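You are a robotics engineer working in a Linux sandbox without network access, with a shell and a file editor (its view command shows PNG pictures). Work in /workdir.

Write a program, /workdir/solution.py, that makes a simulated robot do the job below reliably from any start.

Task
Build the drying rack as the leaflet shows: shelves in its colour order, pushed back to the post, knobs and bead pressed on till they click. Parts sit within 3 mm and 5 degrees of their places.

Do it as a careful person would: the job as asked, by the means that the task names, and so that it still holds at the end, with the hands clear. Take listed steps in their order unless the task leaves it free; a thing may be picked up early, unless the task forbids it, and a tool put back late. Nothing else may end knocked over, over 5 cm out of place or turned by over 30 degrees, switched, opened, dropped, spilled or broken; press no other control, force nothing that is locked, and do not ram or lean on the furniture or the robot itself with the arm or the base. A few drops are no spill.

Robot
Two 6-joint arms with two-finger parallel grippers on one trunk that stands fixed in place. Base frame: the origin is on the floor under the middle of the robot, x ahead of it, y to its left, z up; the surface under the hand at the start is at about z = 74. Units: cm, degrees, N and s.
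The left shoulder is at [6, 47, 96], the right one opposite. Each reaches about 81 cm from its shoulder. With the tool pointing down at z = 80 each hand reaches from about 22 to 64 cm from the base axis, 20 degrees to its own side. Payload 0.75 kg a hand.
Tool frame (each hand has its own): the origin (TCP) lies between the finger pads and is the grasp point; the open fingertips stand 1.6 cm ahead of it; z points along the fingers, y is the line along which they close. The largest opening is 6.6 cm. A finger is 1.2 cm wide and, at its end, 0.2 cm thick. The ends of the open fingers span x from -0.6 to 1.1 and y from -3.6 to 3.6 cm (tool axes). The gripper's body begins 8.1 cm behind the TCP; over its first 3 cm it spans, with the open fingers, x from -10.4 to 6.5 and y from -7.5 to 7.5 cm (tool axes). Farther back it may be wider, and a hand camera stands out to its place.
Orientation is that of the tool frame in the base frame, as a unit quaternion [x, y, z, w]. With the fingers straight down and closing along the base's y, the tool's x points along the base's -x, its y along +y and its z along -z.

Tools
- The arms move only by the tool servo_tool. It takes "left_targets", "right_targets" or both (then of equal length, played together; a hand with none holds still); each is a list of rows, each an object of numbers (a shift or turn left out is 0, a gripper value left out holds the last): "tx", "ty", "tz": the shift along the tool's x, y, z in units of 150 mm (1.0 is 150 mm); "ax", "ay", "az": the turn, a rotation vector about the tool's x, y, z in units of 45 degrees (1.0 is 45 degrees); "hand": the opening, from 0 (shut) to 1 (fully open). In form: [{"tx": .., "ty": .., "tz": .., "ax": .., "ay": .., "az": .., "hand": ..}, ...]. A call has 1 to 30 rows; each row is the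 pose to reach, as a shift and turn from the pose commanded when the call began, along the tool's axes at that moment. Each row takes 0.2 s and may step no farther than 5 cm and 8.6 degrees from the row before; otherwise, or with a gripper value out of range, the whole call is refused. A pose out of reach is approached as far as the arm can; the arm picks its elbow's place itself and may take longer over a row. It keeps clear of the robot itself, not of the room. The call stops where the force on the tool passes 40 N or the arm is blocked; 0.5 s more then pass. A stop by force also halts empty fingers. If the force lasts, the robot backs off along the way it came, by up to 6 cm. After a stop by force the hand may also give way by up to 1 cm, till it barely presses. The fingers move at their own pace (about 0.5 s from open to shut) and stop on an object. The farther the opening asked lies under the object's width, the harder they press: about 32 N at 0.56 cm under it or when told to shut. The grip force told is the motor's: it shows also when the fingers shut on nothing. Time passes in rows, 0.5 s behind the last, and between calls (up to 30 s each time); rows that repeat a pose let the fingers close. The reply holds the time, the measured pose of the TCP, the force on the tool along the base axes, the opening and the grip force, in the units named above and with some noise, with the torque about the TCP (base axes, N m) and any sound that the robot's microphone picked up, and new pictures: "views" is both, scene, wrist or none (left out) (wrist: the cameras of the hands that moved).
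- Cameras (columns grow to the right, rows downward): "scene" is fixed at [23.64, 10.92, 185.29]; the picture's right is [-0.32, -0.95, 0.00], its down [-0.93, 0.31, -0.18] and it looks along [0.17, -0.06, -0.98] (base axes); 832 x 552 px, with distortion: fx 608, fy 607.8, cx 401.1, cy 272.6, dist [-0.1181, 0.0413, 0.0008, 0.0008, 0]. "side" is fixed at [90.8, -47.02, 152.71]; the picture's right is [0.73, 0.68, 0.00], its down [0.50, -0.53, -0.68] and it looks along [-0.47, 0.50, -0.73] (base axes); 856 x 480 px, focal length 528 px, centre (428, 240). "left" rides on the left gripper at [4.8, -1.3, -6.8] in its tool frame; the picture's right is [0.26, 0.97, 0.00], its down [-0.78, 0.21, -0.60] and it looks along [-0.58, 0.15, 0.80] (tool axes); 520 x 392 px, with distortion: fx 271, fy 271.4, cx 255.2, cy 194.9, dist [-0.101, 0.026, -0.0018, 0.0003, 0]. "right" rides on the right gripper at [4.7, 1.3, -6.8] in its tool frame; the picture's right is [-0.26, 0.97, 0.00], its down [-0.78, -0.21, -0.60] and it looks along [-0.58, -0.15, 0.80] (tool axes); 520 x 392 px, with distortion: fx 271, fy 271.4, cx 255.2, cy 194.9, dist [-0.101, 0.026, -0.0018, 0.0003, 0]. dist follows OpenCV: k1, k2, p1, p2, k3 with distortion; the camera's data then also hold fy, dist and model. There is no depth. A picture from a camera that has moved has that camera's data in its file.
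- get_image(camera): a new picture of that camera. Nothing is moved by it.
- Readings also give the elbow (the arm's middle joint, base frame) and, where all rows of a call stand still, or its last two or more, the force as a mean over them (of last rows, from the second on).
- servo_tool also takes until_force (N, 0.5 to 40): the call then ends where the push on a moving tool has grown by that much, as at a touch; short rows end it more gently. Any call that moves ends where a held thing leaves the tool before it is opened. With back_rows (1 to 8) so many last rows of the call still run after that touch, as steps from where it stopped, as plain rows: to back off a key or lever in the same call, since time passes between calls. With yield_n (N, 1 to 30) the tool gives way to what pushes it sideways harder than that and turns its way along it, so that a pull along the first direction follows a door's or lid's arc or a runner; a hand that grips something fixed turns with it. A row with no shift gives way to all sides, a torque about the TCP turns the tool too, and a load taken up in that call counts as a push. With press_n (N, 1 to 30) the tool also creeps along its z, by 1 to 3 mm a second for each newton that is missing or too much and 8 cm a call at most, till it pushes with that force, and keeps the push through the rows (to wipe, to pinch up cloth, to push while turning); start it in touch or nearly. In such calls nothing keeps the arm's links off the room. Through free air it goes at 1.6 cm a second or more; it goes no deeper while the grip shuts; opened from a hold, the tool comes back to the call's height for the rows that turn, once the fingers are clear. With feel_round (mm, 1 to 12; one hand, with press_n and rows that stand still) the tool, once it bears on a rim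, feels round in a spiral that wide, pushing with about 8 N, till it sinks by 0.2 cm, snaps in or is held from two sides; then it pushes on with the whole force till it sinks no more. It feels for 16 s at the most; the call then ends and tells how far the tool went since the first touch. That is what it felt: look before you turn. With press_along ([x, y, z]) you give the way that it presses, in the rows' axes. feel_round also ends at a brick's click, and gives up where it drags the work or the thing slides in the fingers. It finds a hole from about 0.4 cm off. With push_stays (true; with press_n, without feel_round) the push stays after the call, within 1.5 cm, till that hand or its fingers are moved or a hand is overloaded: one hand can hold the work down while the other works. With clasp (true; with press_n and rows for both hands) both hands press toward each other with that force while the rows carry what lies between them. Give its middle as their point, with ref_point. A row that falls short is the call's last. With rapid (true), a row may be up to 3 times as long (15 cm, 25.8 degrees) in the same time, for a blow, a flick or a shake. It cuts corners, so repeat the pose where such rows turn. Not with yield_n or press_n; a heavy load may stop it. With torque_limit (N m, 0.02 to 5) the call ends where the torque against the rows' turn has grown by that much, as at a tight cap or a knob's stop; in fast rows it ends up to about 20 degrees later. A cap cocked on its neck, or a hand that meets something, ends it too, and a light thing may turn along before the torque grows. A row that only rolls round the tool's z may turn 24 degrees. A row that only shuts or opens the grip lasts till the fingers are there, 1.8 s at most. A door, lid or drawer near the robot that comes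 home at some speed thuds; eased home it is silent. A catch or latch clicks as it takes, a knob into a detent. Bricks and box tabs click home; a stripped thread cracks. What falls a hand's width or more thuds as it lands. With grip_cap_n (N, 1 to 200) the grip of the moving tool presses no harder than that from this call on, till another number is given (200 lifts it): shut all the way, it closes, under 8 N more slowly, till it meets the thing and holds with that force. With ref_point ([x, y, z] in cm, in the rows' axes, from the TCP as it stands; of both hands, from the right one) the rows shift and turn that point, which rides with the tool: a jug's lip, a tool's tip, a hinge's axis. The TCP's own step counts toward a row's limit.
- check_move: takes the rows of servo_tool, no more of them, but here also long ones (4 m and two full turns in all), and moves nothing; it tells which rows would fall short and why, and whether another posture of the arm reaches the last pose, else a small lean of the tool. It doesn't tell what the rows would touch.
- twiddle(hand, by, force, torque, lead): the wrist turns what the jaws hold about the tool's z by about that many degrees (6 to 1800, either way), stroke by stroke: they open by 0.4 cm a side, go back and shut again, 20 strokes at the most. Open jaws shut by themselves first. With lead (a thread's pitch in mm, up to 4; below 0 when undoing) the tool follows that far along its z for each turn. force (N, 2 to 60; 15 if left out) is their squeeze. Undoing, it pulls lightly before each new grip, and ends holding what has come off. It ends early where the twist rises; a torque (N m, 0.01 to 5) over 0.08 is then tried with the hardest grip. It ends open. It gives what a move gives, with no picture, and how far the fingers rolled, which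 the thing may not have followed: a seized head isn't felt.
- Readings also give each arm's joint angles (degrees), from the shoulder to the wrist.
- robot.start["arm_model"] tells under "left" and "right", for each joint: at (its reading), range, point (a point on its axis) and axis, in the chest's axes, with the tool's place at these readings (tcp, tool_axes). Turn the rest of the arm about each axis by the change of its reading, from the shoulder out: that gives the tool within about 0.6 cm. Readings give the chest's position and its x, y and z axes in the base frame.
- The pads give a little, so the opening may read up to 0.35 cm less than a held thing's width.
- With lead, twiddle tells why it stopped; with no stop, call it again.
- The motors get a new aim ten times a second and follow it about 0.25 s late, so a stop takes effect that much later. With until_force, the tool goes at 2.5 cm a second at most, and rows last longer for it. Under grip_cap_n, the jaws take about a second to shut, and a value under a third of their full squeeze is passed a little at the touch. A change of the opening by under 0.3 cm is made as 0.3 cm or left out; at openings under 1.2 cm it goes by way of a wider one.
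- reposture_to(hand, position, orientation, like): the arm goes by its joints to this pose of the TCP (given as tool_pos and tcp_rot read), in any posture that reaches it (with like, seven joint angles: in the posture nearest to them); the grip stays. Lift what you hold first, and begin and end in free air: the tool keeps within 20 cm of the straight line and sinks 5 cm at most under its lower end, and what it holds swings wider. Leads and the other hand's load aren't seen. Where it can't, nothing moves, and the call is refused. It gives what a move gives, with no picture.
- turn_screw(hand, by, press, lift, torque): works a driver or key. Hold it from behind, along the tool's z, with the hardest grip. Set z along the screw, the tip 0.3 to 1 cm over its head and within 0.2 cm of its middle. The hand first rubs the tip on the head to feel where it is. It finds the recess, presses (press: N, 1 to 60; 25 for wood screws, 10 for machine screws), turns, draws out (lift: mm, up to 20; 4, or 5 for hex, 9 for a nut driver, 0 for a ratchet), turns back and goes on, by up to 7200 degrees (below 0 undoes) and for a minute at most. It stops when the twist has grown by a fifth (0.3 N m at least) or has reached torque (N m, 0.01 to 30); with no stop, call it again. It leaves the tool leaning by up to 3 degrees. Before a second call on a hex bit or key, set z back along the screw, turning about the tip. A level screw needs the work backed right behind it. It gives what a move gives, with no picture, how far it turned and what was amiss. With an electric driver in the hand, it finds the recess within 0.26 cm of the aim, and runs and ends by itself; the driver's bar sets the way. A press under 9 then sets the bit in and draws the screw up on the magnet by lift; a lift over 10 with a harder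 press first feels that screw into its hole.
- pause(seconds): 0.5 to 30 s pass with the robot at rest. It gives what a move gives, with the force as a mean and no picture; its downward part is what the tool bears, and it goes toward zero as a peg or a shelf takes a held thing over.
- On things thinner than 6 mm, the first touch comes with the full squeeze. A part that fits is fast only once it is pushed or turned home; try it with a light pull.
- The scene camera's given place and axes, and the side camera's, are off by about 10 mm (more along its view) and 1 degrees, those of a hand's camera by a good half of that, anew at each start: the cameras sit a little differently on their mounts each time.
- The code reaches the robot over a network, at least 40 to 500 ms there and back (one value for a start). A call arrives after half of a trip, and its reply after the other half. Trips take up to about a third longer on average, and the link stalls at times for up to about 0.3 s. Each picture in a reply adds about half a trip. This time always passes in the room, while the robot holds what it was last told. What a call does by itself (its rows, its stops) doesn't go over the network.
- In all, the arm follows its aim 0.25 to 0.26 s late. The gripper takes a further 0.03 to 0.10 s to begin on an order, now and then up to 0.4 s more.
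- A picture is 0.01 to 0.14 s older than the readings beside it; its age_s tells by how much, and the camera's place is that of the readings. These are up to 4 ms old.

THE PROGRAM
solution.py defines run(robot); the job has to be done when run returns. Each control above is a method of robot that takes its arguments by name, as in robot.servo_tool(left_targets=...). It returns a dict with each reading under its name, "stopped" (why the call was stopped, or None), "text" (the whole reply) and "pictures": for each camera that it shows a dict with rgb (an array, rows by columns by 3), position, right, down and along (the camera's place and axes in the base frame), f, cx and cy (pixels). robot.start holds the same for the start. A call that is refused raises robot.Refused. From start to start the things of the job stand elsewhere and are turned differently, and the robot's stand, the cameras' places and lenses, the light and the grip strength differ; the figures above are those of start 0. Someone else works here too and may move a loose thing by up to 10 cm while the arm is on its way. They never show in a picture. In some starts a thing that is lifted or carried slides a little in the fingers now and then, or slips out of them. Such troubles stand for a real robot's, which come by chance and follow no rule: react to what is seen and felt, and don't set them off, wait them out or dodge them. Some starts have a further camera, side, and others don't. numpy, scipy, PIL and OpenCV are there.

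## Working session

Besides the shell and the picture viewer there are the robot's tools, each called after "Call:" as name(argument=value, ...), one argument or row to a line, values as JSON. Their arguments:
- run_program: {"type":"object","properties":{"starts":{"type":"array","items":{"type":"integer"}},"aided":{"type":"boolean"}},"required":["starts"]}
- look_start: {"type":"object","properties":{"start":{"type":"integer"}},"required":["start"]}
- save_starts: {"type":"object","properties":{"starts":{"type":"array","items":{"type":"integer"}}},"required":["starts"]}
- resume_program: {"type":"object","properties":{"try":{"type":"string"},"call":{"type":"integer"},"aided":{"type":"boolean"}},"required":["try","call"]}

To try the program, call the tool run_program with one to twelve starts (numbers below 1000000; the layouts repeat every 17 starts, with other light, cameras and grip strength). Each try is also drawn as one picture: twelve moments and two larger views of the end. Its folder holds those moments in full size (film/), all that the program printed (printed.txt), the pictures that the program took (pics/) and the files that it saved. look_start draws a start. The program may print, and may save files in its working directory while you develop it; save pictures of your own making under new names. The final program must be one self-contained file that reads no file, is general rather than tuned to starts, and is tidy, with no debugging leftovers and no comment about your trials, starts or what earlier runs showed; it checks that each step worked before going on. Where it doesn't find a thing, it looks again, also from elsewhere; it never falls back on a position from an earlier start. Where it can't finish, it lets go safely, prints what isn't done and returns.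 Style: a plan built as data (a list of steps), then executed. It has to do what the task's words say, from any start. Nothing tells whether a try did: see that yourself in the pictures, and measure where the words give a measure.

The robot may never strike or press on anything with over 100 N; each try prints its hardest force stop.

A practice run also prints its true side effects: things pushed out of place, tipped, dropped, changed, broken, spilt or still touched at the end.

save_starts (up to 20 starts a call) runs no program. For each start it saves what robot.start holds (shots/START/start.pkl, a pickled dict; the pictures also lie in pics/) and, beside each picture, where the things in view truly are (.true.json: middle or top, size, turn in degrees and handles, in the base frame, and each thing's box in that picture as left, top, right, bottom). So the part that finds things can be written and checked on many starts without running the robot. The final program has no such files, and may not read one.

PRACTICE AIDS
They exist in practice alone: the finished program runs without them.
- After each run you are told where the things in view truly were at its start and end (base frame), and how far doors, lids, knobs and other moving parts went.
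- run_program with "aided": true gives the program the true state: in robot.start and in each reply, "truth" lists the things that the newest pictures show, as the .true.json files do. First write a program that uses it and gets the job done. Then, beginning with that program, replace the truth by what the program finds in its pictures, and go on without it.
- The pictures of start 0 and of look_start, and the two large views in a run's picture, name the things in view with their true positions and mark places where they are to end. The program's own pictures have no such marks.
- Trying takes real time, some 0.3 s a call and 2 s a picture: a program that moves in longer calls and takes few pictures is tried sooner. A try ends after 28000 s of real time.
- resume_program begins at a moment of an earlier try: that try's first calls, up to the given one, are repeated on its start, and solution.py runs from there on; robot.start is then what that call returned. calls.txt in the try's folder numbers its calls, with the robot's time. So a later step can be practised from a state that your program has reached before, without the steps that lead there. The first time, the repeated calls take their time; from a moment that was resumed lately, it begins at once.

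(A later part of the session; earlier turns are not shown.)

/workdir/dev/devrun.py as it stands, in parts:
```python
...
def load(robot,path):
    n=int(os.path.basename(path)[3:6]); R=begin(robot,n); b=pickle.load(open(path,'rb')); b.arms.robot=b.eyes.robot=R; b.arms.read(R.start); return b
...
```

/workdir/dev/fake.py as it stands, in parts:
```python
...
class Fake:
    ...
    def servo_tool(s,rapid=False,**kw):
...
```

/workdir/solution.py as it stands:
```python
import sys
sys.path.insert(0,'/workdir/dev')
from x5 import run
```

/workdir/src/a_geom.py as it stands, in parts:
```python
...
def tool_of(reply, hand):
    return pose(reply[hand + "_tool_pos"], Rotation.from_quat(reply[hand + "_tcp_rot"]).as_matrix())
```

```bash
cd /workdir; cat src/m_rack.py dev/devrun.py dev/x5.py dev/lib.py dev/mont.py dev/fake.py dev/t13.py dev/fk.sh
```

```text
# ---------------------------------------------------------- building the rack

FACING = -90 * DEG
STANDOFF = 1.8
FLAT = spread((50, 50, 0.03), (0.1, 0.1, 500))


@dataclass
class Seat:
    """Where a part belongs: its pose on its parent, and the way along which it goes in.

    gates are the distances short of the seat at which its nose has to find an opening.
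    """
    parent: str
    pose: np.ndarray
    way: np.ndarray
    gates: tuple
    nose: tuple
    sights: tuple = ()
    sight_way: tuple = (0, 1, -0.7)
    slides: bool = False

    def before(self, short):
        """The part's pose on its parent so far short of the seat; what slides in is held up, with its nose down."""
        T = shift(*(-self.way * short)) @ self.pose
        if self.slides:
            nose = shift(*self.nose)
            T = moved(T, EZ * min(0.55, short)) @ nose @ turn(EX, -min(6.0, short) * DEG) @ inv(nose)
        return T


def panel_seat(side):
    x = side * SLOT_X
    return Seat("base", shift(x, SLOT_Y, 0), -EZ, (TENON,), (0, 0, -TENON),
                [(x, -3.8, 0), (x, 2.2, 0), (x, -6.3, 3), (x, 4.7, 3), (x, -6.3, 9), (0, -7.6, 0)], (side * 0.7, 0.7, -0.6))


def shelf_seat(level):
    z = RAILS[level]
    return Seat("base", shift(0, POST_Y - POST[0] - SHELF_HALF, z), EY, (11.4,), (0, SHELF_HALF, 0),
                [(x, y, z + 1.4) for x in (-5, 5) for y in (-6.5, -10)], (0, 0.6, -0.8), True)


def knob_seat(colour):
    return Seat(colour + " shelf", shift(0, PEG_Y, SHELF_HIGH + KNOB[1]), -EZ, (PEG_TOP - SHELF_HIGH,), (0, 0, -KNOB[1]))


EARS = [(x, SLOT_Y + y, EAR_TOP) for x in (-SLOT_X, SLOT_X) for y in (-1.6, 1.6)]
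SEATS = {
    "left panel": panel_seat(-1),
    "right panel": panel_seat(1),
    "post": Seat("base", shift(0, POST_Y, -POST_DEPTH), -EZ, (POST_DEPTH,), (0, 0, 0),
                 [(0, POST_Y, 0), (0, POST_Y, 3), (0, POST_Y, 7)], (0, 1, -0.6)),
    "yoke": Seat("base", shift(0, SLOT_Y, PANEL_TOP + PLATE), -EZ, (EAR_TOP - PANEL_TOP,), (0, 0, -PLATE),
                 [(x, y, z - 1.5) for x, y, z in EARS] + [(x, -3.4, EAR_TOP + 1.2) for x in (-8, 0, 8)], (0.3, 1, -0.35)),
    "rod": Seat("base", frame((-SLOT_X - PLATE, SLOT_Y, EAR_HOLE), EX, EZ), EX,
                (ROD_LENGTH, ROD_LENGTH - 2 * SLOT_X), (0, 0, ROD_LENGTH), EARS + [(-9, SLOT_Y, EAR_HOLE)], (-0.2, 0.8, -0.6)),
    "bead": Seat("rod", shift(z=ROD_LENGTH - ROD_TIP + BEAD[1]), -EZ, (ROD_TIP,), (0, 0, -BEAD[1])),
}


class Builder(Hands):
    """The steps of the leaflet."""

    def __init__(self, robot):
        super().__init__(robot)
        self.seats = dict(SEATS)

    # The base

    def base_room(self, places):
        """How clear the base is of everything else on the table at each (x, y, yaw)."""
        others = self.fixed[1:] + [self.boxes(n) for n in self.things() if n != "base"]
        return KINDS["base"].boxes.at([self.base_at(p) for p in places]).room(Boxes.join(others))

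    @staticmethod
    def base_at(place):
        return flat(place[0], place[1], TABLE + BASE[2], place[2])

    def site(self):
        """Where both arms reach the rack best, with its front toward them."""
        places = np.array([(x, y, FACING + a * DEG) for x in np.arange(45, 55) for y in np.arange(-18, 18.1, 0.5)
                           for a in range(-20, 21, 5)])
        x, y, yaw = places.T
        cost = ((x - 44) / 4) ** 2 + ((y - 1) / 3) ** 2 + ((yaw - FACING - y / 50) / (10 * DEG)) ** 2
        order = np.argsort(cost)
        for part in np.array_split(order, 20):
            free = part[self.base_room(places[part]) > 1.0]
            if len(free):
                return places[free[0]]
        raise Trouble("there is no room for the base")

    def base_path(self, site):
        """Poses along which the base can slide and turn to the site."""
        T = self.belief.pose("base")
        start = np.r_[T[:2, 3], site[2] + wrap(yaw_of(T) - site[2])]
        middle = np.mean([self.belief.pose(hand + " board")[1, 3] for hand in SIDE])
        nodes = [start, site] + [np.array([x, middle + dy, yaw]) for x in np.arange(39, 55, 3.0)
                                 for dy in (-1.5, 0, 1.5) for yaw in (start[2], site[2])]
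        least = min(0.7, self.base_room([start])[0] - 0.1)

        def length(a, b):
            return norm((a - b) * [1, 1, 9]) + 0.5 + max(0, a[0] + b[0] - 88) * abs(a[2] - b[2])

        def between(a, b):
            count = int(norm((a - b) * [1, 1, 14]) / 1.2) + 1
            return [a + (b - a) * (k + 1) / count for k in range(count)]

        for need in (max(least, 0.7), least, least - 0.5):
            path = shortest_path(nodes, length, lambda i, j: self.base_room(between(nodes[i], nodes[j])).min() >= need)
            if path:
                return [self.base_at(p) for a, b in zip(path, path[1:]) for p in between(a, b)]
        raise Trouble("there is no room to turn the base")

    def square_base(self):
        """Slide the base, by one of its slots, to where the rack is to stand."""
        site = self.site()
        trace("note", "site %s" % site)
        for _ in range(7):
            now = self.belief.pose("base")
            cm, angle = gap(now, self.base_at(site))
            if cm < 0.9 and angle < 4 * DEG:
                return
            path, best = self.base_path(site), None
            for hand in SIDE:
                space = self.space(hand, 3.0, without=["base"], alone=True)
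                for grip in KINDS["base"].grips:
                    postures = line_postures(hand, [backed(now @ grip.tool, HOVER), now @ grip.tool]) or []
                    for place in path if postures else ():
                        q = posture(hand, place @ grip.tool, postures[-1])
                        if q is None or posture(hand, backed(place @ grip.tool, HOVER), q) is None:
                            break
                        postures.append(q)
                    if len(postures) > 2:
                        count = int(np.argmin(np.r_[space.room(postures), -1] > 0)) - 2
                        worth = 10 * count / len(path) - grip.cost - 0.3 * max(map(strain, postures[:max(count, 0) + 2]))
                        if count > 0 and (best is None or worth > best[0]):
                            best = worth, count, Choice(hand, grip, np.eye(4), np.eye(4), 0)
            if best is None:
                raise Trouble("no hand can move the base")
            _, count, choice = best
            trace("note", "drag %s %d/%d cost %.2f" % (choice.hand, count, len(path), choice.grip.cost))
            self.drag(choice, path[:count])
        raise Trouble("the base did not come to its site")

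    def drag(self, choice, path):
        hand = choice.hand
        self.make_way(hand, [T @ choice.grip.tool for T in path[::4] + path[-1:]])
        self.take("base", choice)
        hold = inv(self.belief.local["base"])
        poses = [moved(T @ hold, EZ * 0.1) for T in path]
        self.arms.run(hand, self.arms.readings(hand, poses), free=False)
        self.arms.line(hand, poses[-1], free=False)
        self.let_go(hand, "base", back=HOVER)
        self.belief.loosen("base", spread(0.6, (2, 2, 8)))
        self.belief.assume(None, "base", self.base_at(np.r_[path[-1][:2, 3], yaw_of(path[-1])]), FLAT)
        self.arms.grip(hand, OPEN)
        if not self.eyes.look(hand, "base"):
            raise Missing("base")

    # Parts that go into a seat

    def seated(self, name, short=0.0, put=np.eye(4)):
        """The part's pose in the room when it is so far short of its seat."""
        seat = self.seats[name]
        return self.belief.pose(seat.parent) @ seat.before(short) @ put

    def way(self, name):
        seat = self.seats[name]
        return self.belief.pose(seat.parent)[:3, :3] @ seat.way

    def short(self, name):
        """How far the part is short of its seat."""
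        return float(self.way(name) @ (self.seated(name)[:3, 3] - self.belief.pose(name)[:3, 3]))

    def nose(self, name, put):
        return apply(self.belief.local[name] @ inv(put), self.seats[name].nose)

    def tool_for(self, name, choice, short):
        return self.seated(name, short, choice.put) @ inv(self.belief.local[name])

    def fetch(self, name, hands=tuple(SIDE)):
        """Take a part and bring it before its seat."""
        seat = self.seats[name]
        first = seat.gates[0]
        choice = self.choose(name, [self.seated(name, d) for d in (0, first / 3, first / 1.5, first + STANDOFF)], hands)
        if choice is None:
            raise Trouble("no hand can take the %s to its place" % name)
        trace("note", "choice %s %s cost %.2f grip %.2f" % (name, choice.hand, choice.cost, choice.grip.cost))
        self.take(name, choice)
        self.lift(choice.hand, name, LIFT)
        self.eyes.look(choice.hand, name)
        return choice

    def bring(self, name, choice, watched):
        """Carry the part before its seat, with the other hand's camera looking on if asked."""
        seat, hand = self.seats[name], choice.hand
        first = seat.gates[0]
        poses = [self.tool_for(name, choice, d) for d in (first + STANDOFF, first, first / 2, 0)]
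        cameras = [hand]
        if watched:
            parent = self.belief.pose(seat.parent)
            sweep = self.sweep(hand, poses + [backed(poses[-1], HOVER)], self.arms.opening[hand] + SPARE)
            loads = KINDS[name].boxes.at([T @ self.belief.local[name] for T in poses])
            if self.watch(OTHER[hand], apply(parent, seat.sights), 19, parent[:3, :3] @ seat.sight_way,
                          [sweep, loads], [self.sweep(hand, poses[1:2], self.arms.opening[hand])]):
                cameras.append(OTHER[hand])
        if len(cameras) == 1:
            self.make_way(hand, poses)
        if seat.slides:
            above = moved(poses[0], EZ * max(0.0, PLATFORM + 3 - self.seated(name)[2, 3]))
            self.travel(hand, moved(above, -self.way(name) * 1.5))
            self.arms.line(hand, above)
            self.arms.line(hand, poses[0], 1.0)
        else:
            self.travel(hand, poses[0])
        return cameras

    def align(self, name, choice, short, cameras, marks):
        """Set the part's nose before an opening, by sight."""
        hand = choice.hand
        self.slide(name, choice, short + 1.0)
        for _ in range(3):
            before = self.tool_for(name, choice, short + 1.0)
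            seen = set().union(*[self.eyes.look(camera, *marks, name) for camera in cameras])
            if name not in seen:
                raise Trouble("the %s cannot be seen in the fingers" % name)
            goal, nose = self.tool_for(name, choice, short + 1.0), self.nose(name, choice.put)
            change = norm(apply(goal, nose) - apply(before, nose))
            trace("note", "align %s change %.2f miss %s" % (name, change, self.arms.miss(hand, goal, nose)))
            if change < 0.3:
                break
            self.arms.line(hand, goal, point=nose)
        self.arms.line(hand, self.tool_for(name, choice, short + 0.5), point=nose)
        goal = self.tool_for(name, choice, short + 0.25)
        self.arms.line(hand, goal, point=nose)
        self.arms.settle(hand, goal, nose, self.way(name), 0.08, 4)
        trace("miss", name, self.arms.miss(hand, goal, nose))

    def press(self, name, choice, short, newtons, aside=(0, 0, 0), rows=3):
        """Press the part toward a point of its way in."""
        hand, arms = choice.hand, self.arms
        goal = moved(self.tool_for(name, choice, short), aside)
        start = arms.readings(hand, [arms.tool(hand)])[0]
        end = arms.pressing(hand, goal, self.nose(name, choice.put), self.way(name) * newtons)
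        arms.play({hand: [start + (end - start) * (k + 1) / rows for k in range(rows)]}, free=False)
        trace("note", "press %s %.1f N: short %.2f F %s" % (name, newtons, self.short(name), arms.reply[hand + "_contact_force"]))

    def slide(self, name, choice, short):
        """Take the part along its way in."""
        hand, now = choice.hand, self.short(name)
        count = int(abs(now - short) / 0.8) + 1
        poses = [self.tool_for(name, choice, d) for d in np.linspace(now, short, count + 1)[1:]]
        self.arms.run(hand, self.arms.readings(hand, poses, self.nose(name, choice.put)), free=False)

    def enter(self, name, choice, gate, deep):
        """Take the nose through an opening; False if it stays on the rim."""
        hand, seat = choice.hand, self.seats[name]
        self.arms.line(hand, self.tool_for(name, choice, gate - deep), 0.3, free=False, point=self.nose(name, choice.put))
        trace("miss", name, self.arms.miss(hand, self.tool_for(name, choice, gate - deep), self.nose(name, choice.put)))
        return self.short(name) < gate - deep * 0.55

    def fit(self, name, marks, hands=tuple(SIDE), keep=False):
        """Take a part and put it into its seat."""
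        choice = self.fetch(name, hands)
        seat, hand = self.seats[name], choice.hand
        cameras = self.bring(name, choice, True)
        for gate in seat.gates:
            for _ in range(3):
                self.align(name, choice, gate, cameras, marks)
                if self.enter(name, choice, gate, 0.9):
                    break
            else:
                raise Trouble("the %s does not go in" % name)
        self.slide(name, choice, 0.3)
        self.press(name, choice, 0.0, 3.0 if seat.way[2] else 0.0)
        trace("miss", name, self.arms.miss(hand, self.tool_for(name, choice, 0), self.nose(name, choice.put)))
        if not keep:
            self.let_go(hand, name, seat.parent)
            self.eyes.look(cameras[-1], *marks, name)
            trace("seat", name, offset(self.seated(name, 0, choice.put), self.belief.pose(name)))
        return choice
"""Development harness: tracing, truth start, checkpoints."""
import lib
from lib import *
import traceback
class Counted:
    def __init__(s,robot,n=0): s.robot=robot; s.n=n; s.start=robot.start; s.Refused=robot.Refused; s.last=robot.start; s.truth={}
    def __getattr__(s,k):
        f=getattr(s.robot,k)
        def g(**kw):
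            r=f(**kw); s.n+=1
            if 'time' in r: s.last=r
            elif kw.get('camera') in SIDE and r['pictures']:
                h=kw['camera']; M=inv(tool_of(s.start,h))@camera_pose(s.start['pictures'][h]); d=offset(tool_of(s.last,h),camera_pose(r['pictures'][h])@inv(M))*U
                if norm(d[:3])>0.04: log('   creep',d)
            extra={a:b for a,b in r.items() if not a.startswith(('left_','right_','chest','time','text','pictures','truth','stopped','taken','stops so','left joints','right joints'))}
            if extra or r['stopped']: log('   !',k,r['stopped'],extra)
            CALLS.append((s.n,k,kw,{a:b for a,b in r.items() if a not in('pictures','text')}))
            return r
        return g
CALLS=[]; G={}
def log(*a):
    R=G.get('robot'); line=('%4d %6.1f '%(R.n,R.last['time']) if R else '')+' '.join(str(x) for x in a)
    G['file'].write(line+'\n'); G['file'].flush()
U=np.array([1,1,1,57.3,57.3,57.3])
def trace(kind,*a):
    if kind=='see':
        cam,name,view,m,prior,sur=a
        log('  see',cam,name,'sup %.2f n %d far %.0f sur %.0f'%(m.support,len(m.points),norm(m.points.mean(0)),sur),offset(prior,m.pose)*U)
        if G.get('view') is not view: G['view']=view; G['im']=cv2.resize(view.rgb[...,::-1],None,fx=2,fy=2,interpolation=cv2.INTER_CUBIC)
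        for u,v in (view.project(m.points)+0.5)*2-0.5: cv2.circle(G['im'],(int(round(u)),int(round(v))),1,(0,255,0) if m.support>=lib.SURE else (255,0,255),-1)
        os.makedirs('ov',exist_ok=True); cv2.imwrite('ov/%03d_%s.jpg'%(G['robot'].n,cam),G['im'])
    elif kind=='seat': log('  seat',a[0],a[1]*U)
    else: log(' ',kind,*a)
lib.trace=trace
def start_truth(layout):
    th={}
    for f in glob.glob(f'/workdir/shots/{layout}/pics/*.true.json'):
        for t in json.load(open(f))['things']: th[t['name'],tuple(t['centre'])]=t
    return list(th.values())
def which_layout(start):
    b=[t for t in start['truth'] if t['name']=='rack base'][0]['centre']
    return min(range(17),key=lambda s:norm(np.array([t for t in start_truth(s) if t['name']=='rack base'][0]['centre'])-b))
def colour_of(layout,t):
    st=pickle.load(open(f'/workdir/shots/{layout}/start.pkl','rb')); best=None
    for cam in('scene','side'):
        p=st['pictures'][cam]; v=View(p)
        for tt in json.load(open(f'/workdir/shots/{layout}/pics/000_{cam}.true.json'))['things']:
            if tt['name']==t['name'] and tt['centre']==t['centre'] and 'box' in tt:
                x0,y0,x1,y1=tt['box']; px=v.rgb[max(y0,0):y1,max(x0,0):x1].reshape(-1,3).astype(float); r,g,b=px.T; s=px.sum(1)+30
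                sc={'blue':((b-r)/s>0.2)&(b>g*1.2)&(g>r),'green':((g-r)/s>0.15)&(g>b*1.2),'yellow':((g-b)/s>0.24)&(r>g),'red':((r-g)/s>0.3)}
                for c,m in sc.items():
                    if (c in('blue','yellow'))==(t['centre'][1]>np.mean([u['centre'][1] for u in start_truth(layout) if u['name']=='side panel'])) and len(m) and (best is None or m.mean()>best[0]): best=(m.mean(),c)
    return best[1] if best else '?'
def true_poses(layout):
    out={}; T=start_truth(layout); pans=sorted([t for t in T if t['name']=='side panel'],key=lambda t:-t['centre'][1])
    for t,nm,sg in zip(pans,('left','right'),(1,-1)):
        yaw=(t['yaw']-(0 if sg>0 else 180))*DEG; P=flat(*t['centre'][:2],74.6+TENON,yaw)@shift(-0.4*sg,0,0); out[nm+' panel']=P
        out[nm+' board']=moved(P@shift(12.5*sg,-10,0),EZ*(74-P[2,3]))
    for t in T:
        n=t['name']; c=np.array(t['centre']); yaw=t.get('yaw',0)*DEG
        if n=='rack base': out['base']=flat(c[0],c[1],76,yaw)
        if n=='stop post': out['post']=flat(c[0],c[1],74.6,0)
        if n=='yoke': out['yoke']=flat(c[0],c[1],76.03,yaw)
        if n=='handle rod': out['rod']=frame(c,out['left board'][:3,0],EZ)@shift(z=-6.42)
        if n=='end bead': out['bead']=frame(c,out['right board'][:3,0],EZ)
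        if n=='slatted shelf': out[colour_of(layout,t)+' shelf']=flat(c[0],c[1],c[2]-0.89,yaw)@shift(0,2.28,0)
        if n=='shelf knob': out[colour_of(layout,t)+' knob']=flat(*c,0)@turn(EX,(t['tilt'] if t['tilt']>60 else 0)*DEG)
    for kind in(' shelf',' knob'):
        if '?'+kind in out: out[[c+kind for c in COLOURS if c+kind not in out][0]]=out.pop('?'+kind)
    return out
def init_from_truth(b,layout):
    for n,T in true_poses(layout).items():
        b.belief.put(n,T,spread((0.15,0.15,0.05),(0.3,0.3,1.0)) if 'shelf' not in n and 'knob' not in n else spread(0.2,(3,3,1)))
def save(b,step):
    R=G['robot']; b.arms.robot=b.eyes.robot=None; rep=b.arms.reply; b.arms.reply=None
    pickle.dump(b,open('ck_%03d_%s.pkl'%(R.n,step.replace(' ','_')),'wb')); b.arms.robot=b.eyes.robot=R; b.arms.reply=rep
def begin(robot,n=0):
    G['file']=open('log.txt','w'); G['robot']=Counted(robot,n); return G['robot']
def load(robot,path):
    n=int(os.path.basename(path)[3:6]); R=begin(robot,n); b=pickle.load(open(path,'rb')); b.arms.robot=b.eyes.robot=R; b.arms.read(R.start); return b
def finish():
    pickle.dump(CALLS,open('calls.pkl','wb'))
def steps(b,plan):
    try:
        for name,f in plan:
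            save(b,name); log('STEP',name); f()
    except Exception as e:
        log(traceback.format_exc()); print('failed',name,repr(e))
    finish()
from devrun import *
def run(robot):
    R=begin(robot); b=Builder(R); init_from_truth(b,which_layout(robot.start))
    for i,c in enumerate(COLOURS): b.seats[c+' shelf']=shelf_seat(i); b.seats[c+' knob']=knob_seat(c)
    def survey():
        for h in SIDE: b.rest(h)
        b.eyes.look('scene',*b.things())
        for h in SIDE:
            T=b.belief.pose('base'); P=apply(T,KINDS['base'].shape.corners[::3])
            if b.watch(h,P,26): b.eyes.look(h,'base',h+' board')
            b.rest(h)
    P=['left panel','right panel']
    steps(b,[('survey',survey),('base',b.square_base),('left panel',lambda:b.fit('left panel',['base'])),('right panel',lambda:b.fit('right panel',['base','left panel'])),
      ('post',lambda:b.fit('post',['base']+P)),('yoke',lambda:b.fit('yoke',P)),('rod',lambda:b.fit('rod',P+['yoke'],keep=True))])
import glob,os
_here='/workdir/src'
for _f in ['_head.py']+sorted(os.path.basename(f) for f in glob.glob(_here+'/[a-y]_*.py')):
    exec(compile(open(_here+'/'+_f).read(),_here+'/'+_f,'exec'),globals())
import pickle,json,sys,time
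np.set_printoptions(precision=2,suppress=True,linewidth=200)
import cv2,sys,numpy as np
def mont(files,out,cols=2,sc=1.0):
    ims=[]
    for f in files:
        im=cv2.imread(f) if isinstance(f,str) else f
        if sc!=1: im=cv2.resize(im,None,fx=sc,fy=sc,interpolation=cv2.INTER_CUBIC if sc>1 else cv2.INTER_AREA)
        if isinstance(f,str): cv2.putText(im,f.split('/')[-1][:-4],(3,14),0,0.5,(0,255,255),1)
        ims.append(im)
    H=max(i.shape[0] for i in ims);W=max(i.shape[1] for i in ims)
    ims=[cv2.copyMakeBorder(i,0,H-i.shape[0],0,W-i.shape[1],0) for i in ims]
    while len(ims)%cols: ims.append(np.zeros_like(ims[0]))
    cv2.imwrite(out,np.vstack([np.hstack(ims[i:i+cols]) for i in range(0,len(ims),cols)]))
if __name__=='__main__':
    mont(sys.argv[4:],sys.argv[1],int(sys.argv[2]),float(sys.argv[3]))
"""A kinematic stand-in for the robot, to try the planning."""
import devrun
from devrun import *
class Fake:
    class Refused(Exception): pass
    def __init__(s,layout):
        s.start=pickle.load(open(f'/workdir/shots/{layout}/start.pkl','rb')); s.t=0; s.b=None
        s.q={h:inverse(h,tool_of(s.start,h),joints_of(s.start,h)) for h in SIDE}; s.cmd={h:forward(h,s.q[h]) for h in SIDE}; s.w={h:6.6 for h in SIDE}; s.width=None
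    def reply(s):
        r={'time':s.t,'stopped':None,'pictures':{}}
        for h in SIDE:
            T=forward(h,s.q[h]); a=s.q[h]/DEG; g=-SIDE[h]
            r.update({h+'_tool_pos':T[:3,3],h+'_tcp_rot':Rotation.from_matrix(T[:3,:3]).as_quat(),h+'_joint angles':[g*a[0],a[1],0,a[2],g*a[3],a[4],g*a[5]],h+'_grip_width':s.w[h],h+'_gripper_force':0,h+'_contact_force':[0,0,0]})
        return r
    def servo_tool(s,rapid=False,**kw):
        for h in SIDE:
            rows=kw.get(h+'_targets')
            if not rows: continue
            assert len(rows)<=30; C=s.cmd[h]; last=C
            for r in rows:
                T=C@pose(np.array([r.get(k,0) for k in('tx','ty','tz')])*15,rot(np.array([r.get(k,0) for k in('ax','ay','az')])*45*DEG))
                cm,an=gap(last,T); assert cm<(15 if rapid else 5) and an<(25.8 if rapid else 8.6)*DEG,(cm,an/DEG); last=T
                qc=inverse(h,T,s.q[h])
                if qc is None: log('FAKE out of reach',h); continue
                s.q[h]=np.clip(s.q[h],qc-PLAY,qc+PLAY)
                if 'hand' in r: s.w[h]=r['hand']*6.6 if r['hand']>0 else s.width
            s.cmd[h]=last; n=len(rows)
        s.t+=0.2*n+0.75; return s.reply()
    def get_image(s,camera): s.t+=0.4; return s.reply()
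def make(layout):
    F=Fake(layout); R=begin(F); lib.find_mount=lambda h,s:(CAMERA_MOUNT[h],1)
    b=Builder(R); init_from_truth(b,layout)
    def look(cam,*names): R.get_image(camera=cam); return set(names)
    b.eyes.look=look; take=b.take
    def t(name,choice): F.width=choice.grip.width; return take(name,choice)
    b.take=t; devrun.save=lambda *a:None
    return b
from fake import *
os.makedirs('/tmp/fk',exist_ok=True); os.chdir('/tmp/fk')
for layout in map(int,sys.argv[1:]):
    t0=time.time(); b=make(layout)
    for i,c in enumerate(COLOURS): b.seats[c+' shelf']=shelf_seat(i); b.seats[c+' knob']=knob_seat(c)
    plan=[('base',b.square_base)]+[(n,lambda n=n:b.fit(n,['base'])) for n in('left panel','right panel','post','yoke','rod')]+[(c+' shelf',lambda c=c:b.fit(c+' shelf',['base'])) for c in COLOURS]
    steps(b,plan); L=open('log.txt').read().split('\n')
    print(layout,'%.0fs'%(time.time()-t0),L[-2][:12],[l[l.index('note')+5:].replace('choice ','').replace(' cost','').replace(' grip','') for l in L if any(k in l for k in('choice ','drag','site','no clear')) and 'note' in l],[l for l in L if 'FAKE' in l][:1])
cd /workdir/dev; S=${1:-t13}; sed 's#/tmp/fk#/tmp/fk2#g' $S.py > /workdir/dev/_b.py; python $S.py 0 1 2 3 4 5 6 7 8 > /tmp/a.txt 2>&1 & python _b.py 9 10 11 12 13 14 15 16 > /tmp/b.txt 2>&1; wait; cat /tmp/a.txt /tmp/b.txt | sed "s/'//g; s/ shelf//g; s/ panel//g; s/left/L/g; s/right/R/g"
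```

```bash
cd /workdir/runs; ls; echo; grep -v creep 010_start15/log.txt | sed -n '/STEP left panel/,$p' | cut -c1-170 | head -120
```

```text
002_start15
003_start15
004_start15
004_start32
005_start1
005_start10
005_start2
005_start3
005_start4
005_start7
006_start15
007_start15
008_start0
008_start15
009_start15
010_start0
010_start15
010_start2
010_start9

  21   33.7 STEP left panel
  21   33.7   note choice left panel left cost 0.06 grip 0.05
  23   36.2   see left left panel sup 0.68 n 393 far 15 sur 2 [-0.13 -0.07 -0.23  0.37 -0.29  0.04]
  26   40.5   miss take [ 0.01 -0.09  0.  ]
  27   41.5   note grip left panel 0.86 for 0.86, force 33.0
  29   43.3   see left left panel sup 0.71 n 304 far 9 sur 1 [ 0.03  0.02 -0.08 -0.19  0.17 -0.03]
  33   53.5   see left base sup 0.80 n 152 far 28 sur 8 [ 0.14 -0.1  -0.37  0.33  0.12  0.57]
  33   53.5   see left left panel sup 0.70 n 311 far 9 sur 1 [ 0.05  0.01 -0.04 -0.04  0.16  0.06]
  34   53.5   see right base sup 0.80 n 247 far 20 sur 5 [ 0.06 -0.15  0.08  0.19 -0.22 -0.33]
  34   53.5   see right left panel sup 0.72 n 418 far 17 sur 8 [-0.21  0.05  0.14 -0.36 -0.03 -0.3 ]
  34   53.5   note align left panel change 0.18 miss [-0.18 -0.24  0.69]
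  40   60.1   miss left panel [-0.07  0.08  0.08]
  41   61.7   miss left panel [-0.26  0.36 -0.84]
  43   63.1   see left base sup 0.80 n 145 far 30 sur 7 [-0.19 -0.09  0.16 -0.07  0.32  0.23]
  43   63.1   see left left panel sup 0.74 n 364 far 10 sur 19 [ 0.26  0.08 -0.01 -0.23  0.68  0.6 ]
  44   63.1   see right base sup 0.82 n 253 far 20 sur 2 [ 0.03  0.    0.06 -0.01 -0.11 -0.11]
  44   63.1   see right left panel sup 0.73 n 413 far 17 sur 5 [ 0.03  0.08  0.1  -0.32  0.25  0.11]
  44   63.1   note align left panel change 0.10 miss [-0.09  0.12 -0.59]
  49   68.7   miss left panel [-0.01 -0.05  0.11]
  50   70.3   miss left panel [-0.21  0.35 -0.8 ]
  52   71.6   see left base sup 0.77 n 155 far 29 sur 3 [-0.05 -0.07  0.14  0.07  0.25  0.36]
  52   71.6   see left left panel sup 0.81 n 467 far 13 sur 25 [ 0.22  0.08  0.02 -0.19  0.68  0.45]
  53   71.6   see right base sup 0.82 n 255 far 20 sur 1 [ 0.01  0.    0.05  0.   -0.1  -0.11]
  53   71.6   see right left panel sup 0.70 n 420 far 17 sur 5 [ 0.08  0.05  0.05 -0.15  0.23  0.26]
  53   71.6   note align left panel change 0.09 miss [0.11 0.02 0.03]
  55   74.1   miss left panel [-0.05  0.03 -0.06]
  56   75.9   miss left panel [ 0.02  0.07 -0.03]
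  58   78.3   note press left panel 3.0 N: short 0.01 F [5.1, -6.3, 13.7]
  58   78.3   miss left panel [-0.01  0.09 -0.01]
  61   82.4   see right base sup 0.79 n 182 far 20 sur 1 [-0.   -0.02  0.04 -0.12 -0.1  -0.13]
  61   82.4   see right left panel sup 0.74 n 392 far 17 sur 1 [ 0.07  0.03 -0.05  0.11  0.38 -0.04]
  61   82.4   seat left panel [-0.06 -0.07  0.02 -0.28  0.23  0.34]
  61   82.4 STEP right panel
  61   82.4   note choice right panel right cost 0.15 grip 0.05
  63   87.2   see right right panel sup 0.53 n 381 far 17 sur 5 [-0.02  0.04 -0.24  0.24 -0.06  0.33]
  66   91.5   miss take [-0.06  0.04  0.01]
  67   92.5   note grip right panel 0.88 for 0.86, force 33.1
  69   94.4   see right right panel sup 0.66 n 459 far 14 sur 2 [ 0.01  0.1  -0.07 -0.21 -0.02  0.11]
  73  104.2   see right base sup 0.88 n 64 far 30 sur 0 [-0.   -0.05 -0.02  0.14  0.03 -0.12]
  73  104.2   see right left panel sup 0.80 n 444 far 22 sur 3 [-0.02 -0.02 -0.1  -0.09  0.19  0.18]
  73  104.2   see right right panel sup 0.82 n 453 far 14 sur 2 [-0.02  0.06  0.01 -0.22  0.   -0.13]
  74  104.2   see left base sup 0.77 n 192 far 26 sur 10 [-0.12 -0.25  0.15  0.2  -0.09  0.02]
  74  104.2   see left left panel sup 0.69 n 371 far 17 sur 2 [ 0.03 -0.06  0.05 -0.21  0.1   0.28]
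  74  104.2   see left right panel sup 0.63 n 404 far 23 sur 3 [-0.02 -0.02  0.1  -0.16  0.19  0.31]
  74  104.2   note align right panel change 0.05 miss [-0.13  0.44  1.01]
  80  111.1   miss right panel [ 0.01 -0.2   0.21]
  81  112.7   miss right panel [-0.21 -0.19 -0.86]
  83  114.1   see right base sup 0.90 n 60 far 31 sur 1 [-0.02 -0.03 -0.    0.16 -0.07  0.02]
  83  114.1   see right left panel sup 0.82 n 442 far 23 sur 2 [-0.01 -0.03 -0.05  0.17  0.13 -0.01]
  83  114.1   see right right panel sup 0.77 n 452 far 14 sur 18 [-0.17  0.02 -0.01  0.13 -0.24 -0.64]
  84  114.1   see left base sup 0.80 n 206 far 26 sur 5 [-0.01 -0.05  0.11  0.12 -0.08 -0.05]
  84  114.1   see left left panel sup 0.68 n 369 far 17 sur 1 [ 0.03 -0.01  0.01 -0.06  0.07  0.1 ]
  84  114.1   see left right panel sup 0.59 n 377 far 22 sur 28 [-0.18  0.16  0.03 -0.04 -0.1  -0.7 ]
  84  114.1   note align right panel change 0.37 miss [0.26 0.32 0.09]
  86  115.7   see right base sup 0.86 n 60 far 31 sur 0 [-0.    0.    0.01  0.08 -0.05  0.04]
  86  115.7   see right left panel sup 0.81 n 448 far 23 sur 1 [-0.   -0.02 -0.04  0.21  0.08  0.02]
  86  115.7   see right right panel sup 0.78 n 449 far 14 sur 3 [ 0.12 -0.01 -0.15 -0.23  0.04 -0.14]
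  87  115.7   see left base sup 0.80 n 190 far 26 sur 5 [-0.01 -0.04  0.1   0.08 -0.04 -0.07]
  87  115.7   see left left panel sup 0.70 n 371 far 17 sur 1 [ 0.03 -0.01  0.   -0.04  0.08  0.09]
  87  115.7   see left right panel sup 0.61 n 378 far 22 sur 2 [-0.03  0.01  0.07 -0.19  0.08 -0.04]
  87  115.7   note align right panel change 0.16 miss [ 0.16 -0.36  0.13]
  93  122.5   miss right panel [0.09 0.09 0.22]
  94  124.2   miss right panel [-0.09 -0.1  -0.77]
  96  125.6   see right base sup 0.87 n 60 far 31 sur 0 [ 0.02  0.    0.   -0.01  0.06 -0.02]
  96  125.6   see right left panel sup 0.83 n 423 far 23 sur 1 [-0.01 -0.02 -0.04  0.12  0.08 -0.03]
  96  125.6   see right right panel sup 0.75 n 354 far 11 sur 2 [-0.05  0.03 -0.03 -0.01 -0.2  -0.06]
  97  125.6   see left base sup 0.79 n 196 far 26 sur 5 [-0.01 -0.03  0.1   0.08 -0.06 -0.07]
  97  125.6   see left left panel sup 0.69 n 371 far 17 sur 1 [ 0.03  0.   -0.   -0.03  0.09  0.07]
  97  125.6   see left right panel sup 0.65 n 367 far 22 sur 6 [-0.07  0.07  0.04 -0.07 -0.03 -0.27]
  97  125.6   note align right panel change 0.06 miss [ 0.02 -0.12 -0.21]
 102  131.2   miss right panel [0.04 0.01 0.18]
 103  132.8   miss right panel [0.03 0.03 0.15]
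 105  135.2   note press right panel 3.0 N: short -0.02 F [-5.1, -7.1, 4.9]
 105  135.2   miss right panel [-0.02 -0.07  0.02]
 108  138.4   see left base sup 0.80 n 166 far 26 sur 5 [ 0.   -0.04  0.1   0.1  -0.02 -0.07]
 108  138.4   see left left panel sup 0.68 n 371 far 17 sur 1 [ 0.03 -0.   -0.   -0.03  0.09  0.08]
 108  138.4   see left right panel sup 0.61 n 426 far 23 sur 1 [-0.06  0.02 -0.01  0.02 -0.29 -0.14]
 108  138.4   seat right panel [-0.03  0.04 -0.03  0.05  0.18  0.04]
 108  138.4 STEP post
 108  138.4   note choice post left cost 0.89 grip 0.28
 110  142.1   see left post sup 0.78 n 121 far 16 sur 3 [ 0.06  0.08 -0.03 -0.38 -0.1  -0.11]
 113  146.9   miss take [0.03 0.01 0.02]
 114  147.9   note grip post 1.06 for 1.18, force 32.7
 116  149.8   see left post sup 0.81 n 135 far 11 sur 7 [ 0.03 -0.05 -0.02  1.74  0.39  0.27]
 120  159.7   see left base sup 0.71 n 25 far 23 sur 2 [ 0.11 -0.02 -0.03  0.11 -0.16  0.38]
 120  159.7   see left right panel sup 0.66 n 436 far 18 sur 3 [ 0.   -0.06  0.13  0.41  0.16  0.09]
 120  159.7   see left post sup 0.80 n 135 far 12 sur 1 [ 0.01 -0.03  0.02  0.34  0.11  0.11]
 121  159.7   see right base sup 0.88 n 157 far 18 sur 3 [-0.03 -0.11 -0.09  0.4   0.29 -0.25]
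 121  159.7   see right left panel sup 0.66 n 502 far 17 sur 3 [ 0.03 -0.07  0.07 -0.1   0.02  0.  ]
 121  159.7   see right right panel sup 0.64 n 327 far 17 sur 1 [-0.01  0.05 -0.03  0.1   0.08 -0.04]
 121  159.7   see right post sup 0.93 n 104 far 24 sur 8 [-0.19  0.02  0.05 -0.13  0.11 -1.39]
 121  159.7   note align post change 0.14 miss [-0.06  0.1  -0.19]
 126  165.4   miss post [-0.05  0.04 -0.03]
 127  167.0   miss post [-0.36  0.52 -0.8 ]
 129  168.2   see left base sup 0.72 n 24 far 23 sur 0 [ 0.01  0.    0.   -0.    0.01  0.01]
 129  168.2   see left right panel sup 0.67 n 437 far 18 sur 2 [-0.01 -0.05  0.06  0.09  0.09  0.11]
 129  168.2   see left post sup 0.77 n 135 far 12 sur 11 [ 0.05 -0.02 -0.04  0.51  0.2   0.25]
 130  168.2   see right base sup 0.86 n 157 far 18 sur 1 [ 0.02  0.01 -0.03  0.12  0.12  0.06]
 130  168.2   see right left panel sup 0.66 n 505 far 17 sur 1 [ 0.02 -0.02  0.03 -0.14 -0.    0.12]
 130  168.2   see right right panel sup 0.65 n 327 far 17 sur 0 [ 0.    0.01 -0.03  0.07  0.02 -0.01]
 130  168.2   see right post sup 0.94 n 104 far 24 sur 3 [ 0.04  0.05  0.02 -0.01  0.03 -0.24]
 130  168.2   note align post change 0.02 miss [-0.05  0.12  0.05]
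 136  174.9   miss post [-0.06  0.09  0.02]
 137  176.5   miss post [-0.43  0.57 -0.82]
 139  177.7   see left base sup 0.73 n 24 far 23 sur 0 [ 0.02 -0.   -0.    0.06 -0.04  0.08]
 139  177.7   see left right panel sup 0.65 n 434 far 18 sur 1 [-0.   -0.03  0.04  0.04  0.06  0.05]
 139  177.7   see left post sup 0.75 n 136 far 12 sur 12 [ 0.03 -0.01 -0.07  0.48  0.15  0.15]
 140  177.7   see right base sup 0.87 n 156 far 18 sur 1 [ 0.01  0.01 -0.02  0.09  0.14  0.08]
 140  177.7   see right left panel sup 0.67 n 506 far 17 sur 1 [ 0.01 -0.01  0.02 -0.12  0.01  0.12]
 140  177.7   see right right panel sup 0.63 n 327 far 17 sur 0 [ 0.    0.01 -0.02  0.02  0.01 -0.  ]
 140  177.7   see right post sup 0.93 n 104 far 24 sur 7 [ 0.12  0.04  0.   -0.   -0.01  0.17]
 140  177.7   note align post change 0.05 miss [ 0.05 -0.07 -0.11]
 146  184.4   miss post [-0.17  0.14 -0.1 ]
 147  186.2   miss post [-0.37  0.63 -0.79]
 147  186.2 Traceback (most recent call last):
  File "/workdir/dev/devrun.py", line 86, in steps
    save(b,name); log('STEP',name); f()
                                    ~^^
  File "/workdir/dev/x5.py", line 14, in <lambda>
    ('post',lambda:b.fit('post',['base']+P)),('yoke',lambda:b.fit('yoke',P)),('rod',lambda:b.fit('rod',P+['yoke'],keep=True))])
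```

```bash
cd /workdir/dev; cat > t22.py <<'E'
from devrun import *
C=pickle.load(open(f'/workdir/runs/{sys.argv[1]}/calls.pkl','rb')); lo,hi=int(sys.argv[2]),int(sys.argv[3]); names=sys.argv[4].split(',')
for n,k,kw,r in C:
    if lo<=n<=hi:
        t=[x for x in r.get('truth',[]) if x['name'] in names]
        print(n,k,kw.get('camera',''),[ (x['name'][:5],x['centre'],x.get('yaw'),x.get('tilt')) for x in t], [r.get(h+'_contact_force') for h in SIDE if h+'_targets' in kw])
E
python t22.py 010_start15 119 147 "stop post,rack base"; python - <<'E'
import pickle
C=pickle.load(open('/workdir/runs/010_start15/calls.pkl','rb'))
print([x for x in C[125][3]['truth'] if x['name'] in('stop post','rack base')])
E
```

```text
119 servo_tool  [('rack ', [45.5, 0.8, 75.0], -91.0, 0), ('stop ', [51.1, 0.7, 84.7], -121.0, 2)] [[3.3, -2.3, 2.2]]
120 get_image left [('rack ', [45.5, 0.8, 75.0], -91.0, 0), ('stop ', [51.1, 0.7, 84.7], -121.0, 2)] []
121 get_image right [('rack ', [45.5, 0.8, 75.0], -91.0, 0), ('stop ', [51.1, 0.7, 84.7], -121.0, 2)] []
122 servo_tool  [('rack ', [45.5, 0.8, 75.0], -91.0, 0), ('stop ', [51.0, 0.9, 83.8], -121.0, 1)] [[-10.7, 9.9, -1.5]]
123 servo_tool  [('rack ', [45.5, 0.8, 75.0], -91.0, 0), ('stop ', [50.9, 0.7, 83.8], -121.0, 1)] [[-4.9, 5.1, -0.5]]
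124 servo_tool  [('rack ', [45.5, 0.8, 75.0], -91.0, 0), ('stop ', [51.0, 0.6, 83.9], -121.0, 1)] [[-3.7, 3.0, 0.5]]
125 servo_tool  [('rack ', [45.5, 0.8, 75.0], -91.0, 0), ('stop ', [51.0, 0.7, 83.8], -121.0, 1)] [[-2.8, 4.1, 0.0]]
126 servo_tool  [('rack ', [45.5, 0.8, 75.0], -91.0, 0), ('stop ', [51.0, 0.6, 83.8], -121.0, 1)] [[0.5, 0.5, 1.0]]
127 servo_tool  [('rack ', [45.5, 0.8, 75.0], -91.0, 0), ('stop ', [51.2, 0.4, 83.5], -121.0, 1)] [[-9.7, 7.9, 1.7]]
128 servo_tool  [('rack ', [45.5, 0.8, 75.0], -91.0, 0), ('stop ', [51.1, 0.6, 84.5], -121.0, 1)] [[-11.2, 10.2, -1.2]]
129 get_image left [('rack ', [45.5, 0.8, 75.0], -91.0, 0), ('stop ', [51.1, 0.6, 84.5], -121.0, 1)] []
130 get_image right [('rack ', [45.5, 0.8, 75.0], -91.0, 0), ('stop ', [51.1, 0.6, 84.5], -121.0, 1)] []
131 servo_tool  [('rack ', [45.5, 0.8, 75.0], -91.0, 0), ('stop ', [51.0, 0.6, 83.7], -120.0, 0)] [[-11.9, 9.5, -0.8]]
132 servo_tool  [('rack ', [45.5, 0.8, 75.0], -91.0, 0), ('stop ', [51.0, 0.6, 83.8], -121.0, 0)] [[-7.9, 6.6, -1.6]]
133 servo_tool  [('rack ', [45.5, 0.8, 75.0], -91.0, 0), ('stop ', [51.0, 0.6, 83.8], -121.0, 0)] [[-8.5, 7.3, -1.6]]
134 servo_tool  [('rack ', [45.5, 0.8, 75.0], -91.0, 0), ('stop ', [51.0, 0.6, 83.8], -121.0, 0)] [[-3.8, 3.2, -0.2]]
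135 servo_tool  [('rack ', [45.5, 0.8, 75.0], -91.0, 0), ('stop ', [51.0, 0.6, 83.8], -121.0, 0)] [[-3.7, 2.5, -0.9]]
136 servo_tool  [('rack ', [45.5, 0.8, 75.0], -91.0, 0), ('stop ', [51.0, 0.6, 83.8], -121.0, 0)] [[-2.5, 3.1, -1.2]]
137 servo_tool  [('rack ', [45.5, 0.8, 75.0], -91.0, 0), ('stop ', [51.2, 0.4, 83.5], -121.0, 0)] [[9.6, -7.6, 11.2]]
138 servo_tool  [('rack ', [45.5, 0.8, 75.0], -91.0, 0), ('stop ', [51.0, 0.8, 84.6], -121.0, 0)] [[-11.9, 10.2, -1.6]]
139 get_image left [('rack ', [45.5, 0.8, 75.0], -91.0, 0), ('stop ', [51.0, 0.8, 84.6], -121.0, 0)] []
140 get_image right [('rack ', [45.5, 0.8, 75.0], -91.0, 0), ('stop ', [51.0, 0.8, 84.6], -121.0, 0)] []
141 servo_tool  [('rack ', [45.5, 0.8, 75.0], -91.0, 0), ('stop ', [51.0, 0.7, 83.9], -120.0, 0)] [[3.7, -2.3, 1.5]]
142 servo_tool  [('rack ', [45.5, 0.8, 75.0], -91.0, 0), ('stop ', [51.0, 0.7, 83.9], -120.0, 0)] [[-10.9, 8.9, -1.2]]
143 servo_tool  [('rack ', [45.5, 0.8, 75.0], -91.0, 0), ('stop ', [51.0, 0.7, 83.9], -120.0, 0)] [[-0.1, -0.4, 1.9]]
144 servo_tool  [('rack ', [45.5, 0.8, 75.0], -91.0, 0), ('stop ', [50.9, 0.7, 83.7], -121.0, 1)] [[2.7, -3.8, 2.2]]
145 servo_tool  [('rack ', [45.5, 0.8, 75.0], -91.0, 0), ('stop ', [51.2, 0.6, 84.0], -121.0, 0)] [[-8.6, 8.2, -1.6]]
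146 servo_tool  [('rack ', [45.5, 0.8, 75.0], -91.0, 0), ('stop ', [51.1, 0.6, 83.9], -121.0, 0)] [[1.7, -1.2, 1.1]]
147 servo_tool  [('rack ', [45.5, 0.8, 75.0], -91.0, 0), ('stop ', [51.1, 0.5, 83.5], -121.0, 1)] [[9.8, -7.9, 11.8]]
[{'name': 'rack base', 'centre': [45.5, 0.8, 75.0], 'size': [17.6, 15.2, 2.0], 'yaw': -91.0, 'tilt': 0, 'foot_top_z': [74.0, 76.0]}, {'name': 'stop post', 'centre': [51.0, 0.6, 83.8], 'size': [1.2, 1.2, 15.0], 'yaw': -121.0, 'tilt': 1, 'foot_top_z': [76.3, 91.4]}]
```

```bash
cd /workdir/dev; cat > x7.py <<'E'
from devrun import *
def run(robot):
    s=robot.start; hand=[h for h in SIDE if s[h+'_grip_width']<3][0]; T=tool_of(s,hand)
    tr=lambda r:[(x['name'][:5],x['centre'],x.get('yaw'),x.get('tilt')) for x in r['truth'] if x['name'] in('stop post','rack base','side panel')]
    print(s['time'],T[:3,3],tr(s))
    r=robot.servo_tool(**{hand+'_targets':[{'tx':0.0}]*3},press_n=8,feel_round=4,press_along=[float(v) for v in T[:3,:3].T@-EZ])
    print([l for l in r['text'].split('\n') if not l.startswith((OTHER[hand],'chest','truth'))][:14]); print(tr(r))
E
cd ..; echo "import sys; sys.path.insert(0,'/workdir/dev'); from x7 import run" > solution.py; cd runs;  grep -v creep 010_start2/log.txt | sed -n '/STEP right panel/,$p' | cut -c1-170 | head -20; echo; grep -v creep 010_start9/log.txt | sed -n '/STEP left panel/,$p' | cut -c1-170 | grep -v "see.*base" | head -30
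```

```text
  51   79.5 STEP right panel
  51   79.5   note choice right panel right cost 0.27 grip 0.20
  53   83.3   see right right panel sup 0.61 n 530 far 19 sur 1 [ 0.17  0.02 -0.02  0.35 -0.04  0.24]
  57   88.6   miss take [ 0.03 -0.05 -0.06]
  58   89.5   note grip right panel 0.85 for 0.86, force 26.6
  60   91.3   see right right panel sup 0.53 n 409 far 14 sur 22 [ 0.07 -0.09 -0.04 -1.84  0.05 -0.03]
  64  101.4   see right base sup 0.86 n 65 far 30 sur 2 [-0.18  0.03  0.09 -0.02 -0.33 -0.05]
  64  101.4   see right left panel sup 0.64 n 339 far 22 sur 2 [-0.07  0.06 -0.14  0.35  0.03  0.04]
  64  101.4   see right right panel sup 0.13 n 284 far 10 sur 12 [ 0.    0.   -0.   -0.26 -0.6   0.22]
  65  101.4   see left base sup 0.74 n 232 far 19 sur 8 [-0.09  0.07  0.16 -0.16  0.43  0.28]
  65  101.4   see left right panel sup 0.25 n 543 far 18 sur 334 [ 1.38  0.9   0.08 -1.38  2.94  1.69]
  65  101.4 Traceback (most recent call last):
  File "/workdir/dev/devrun.py", line 86, in steps
    save(b,name); log('STEP',name); f()
                                    ~^^
  File "/workdir/dev/x5.py", line 13, in <lambda>
    steps(b,[('survey',survey),('base',b.square_base),('left panel',lambda:b.fit('left panel',['base'])),('right panel',lambda:b.fit('right panel',['base','left panel']))
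                                                                                                                               ~~~~~^^^^^^^^^^^^^^^^^^^^^^^^^^^^^^^^^^^^^
  File "/workdir/src/m_rack.py", line 270, in fit
    self.align(name, choice, gate, cameras, marks)

  34   54.8 STEP left panel
  34   54.8   note choice left panel left cost 0.05 grip 0.05
  36   57.2   see left left panel sup 0.70 n 520 far 18 sur 3 [-0.15 -0.13 -0.24  0.68 -0.44 -0.49]
  39   61.4   miss take [0.06 0.05 0.04]
  40   62.4   note grip left panel 0.86 for 0.86, force 29.9
  42   64.2   see left left panel sup 0.69 n 273 far 9 sur 1 [ 0.03 -0.1  -0.02  0.36  0.44 -0.2 ]
  46   73.9   see left left panel sup 0.70 n 276 far 9 sur 0 [ 0.   -0.01  0.01  0.03 -0.06  0.08]
  47   73.9   see right left panel sup 0.70 n 440 far 17 sur 10 [-0.2  -0.28  0.2  -0.39 -0.65 -0.36]
  47   73.9   note align left panel change 0.33 miss [-0.6  -0.03  0.15]
  49   75.5   see left left panel sup 0.70 n 273 far 9 sur 0 [ 0.01 -0.01 -0.    0.08 -0.04  0.1 ]
  50   75.5   see right left panel sup 0.70 n 454 far 17 sur 2 [-0.03 -0.03  0.03 -0.18 -0.17 -0.15]
  50   75.5   note align left panel change 0.03 miss [-0.21 -0.13  0.42]
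  54   80.0   miss left panel [ 0.02 -0.    0.2 ]
  55   81.6   miss left panel [-0.33  0.26 -0.95]
  57   83.0   see left left panel sup 0.69 n 273 far 9 sur 13 [ 0.13  0.03 -0.02  0.15  0.14  0.58]
  58   83.0   see right left panel sup 0.66 n 455 far 17 sur 62 [ 0.3   0.15 -0.04  0.14 -0.02  1.18]
  58   83.0   note align left panel change 0.43 miss [ 0.22 -0.04 -0.03]
  60   84.6   see left left panel sup 0.70 n 279 far 9 sur 1 [-0.05 -0.03  0.    0.22  0.09 -0.45]
  61   84.6   see right left panel sup 0.70 n 458 far 17 sur 1 [ 0.01 -0.01 -0.04 -0.1   0.    0.03]
  61   84.6   note align left panel change 0.05 miss [0.06 0.09 0.4 ]
  66   90.2   miss left panel [-0.03  0.05  0.02]
  67   91.8   miss left panel [-0.11  0.2  -0.79]
  69   93.2   see left left panel sup 0.70 n 278 far 9 sur 1 [-0.   -0.01 -0.02  0.12  0.1  -0.08]
  70   93.2   see right left panel sup 0.69 n 458 far 17 sur 7 [ 0.11  0.01 -0.01  0.04  0.13  0.34]
  70   93.2   note align left panel change 0.06 miss [ 0.06 -0.08 -0.2 ]
  76   99.8   miss left panel [-0.12 -0.04  0.12]
  77  101.4   miss left panel [-0.23  0.44 -0.89]
  77  101.4 Traceback (most recent call last):
  File "/workdir/dev/devrun.py", line 86, in steps
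    save(b,name); log('STEP',name); f()
```

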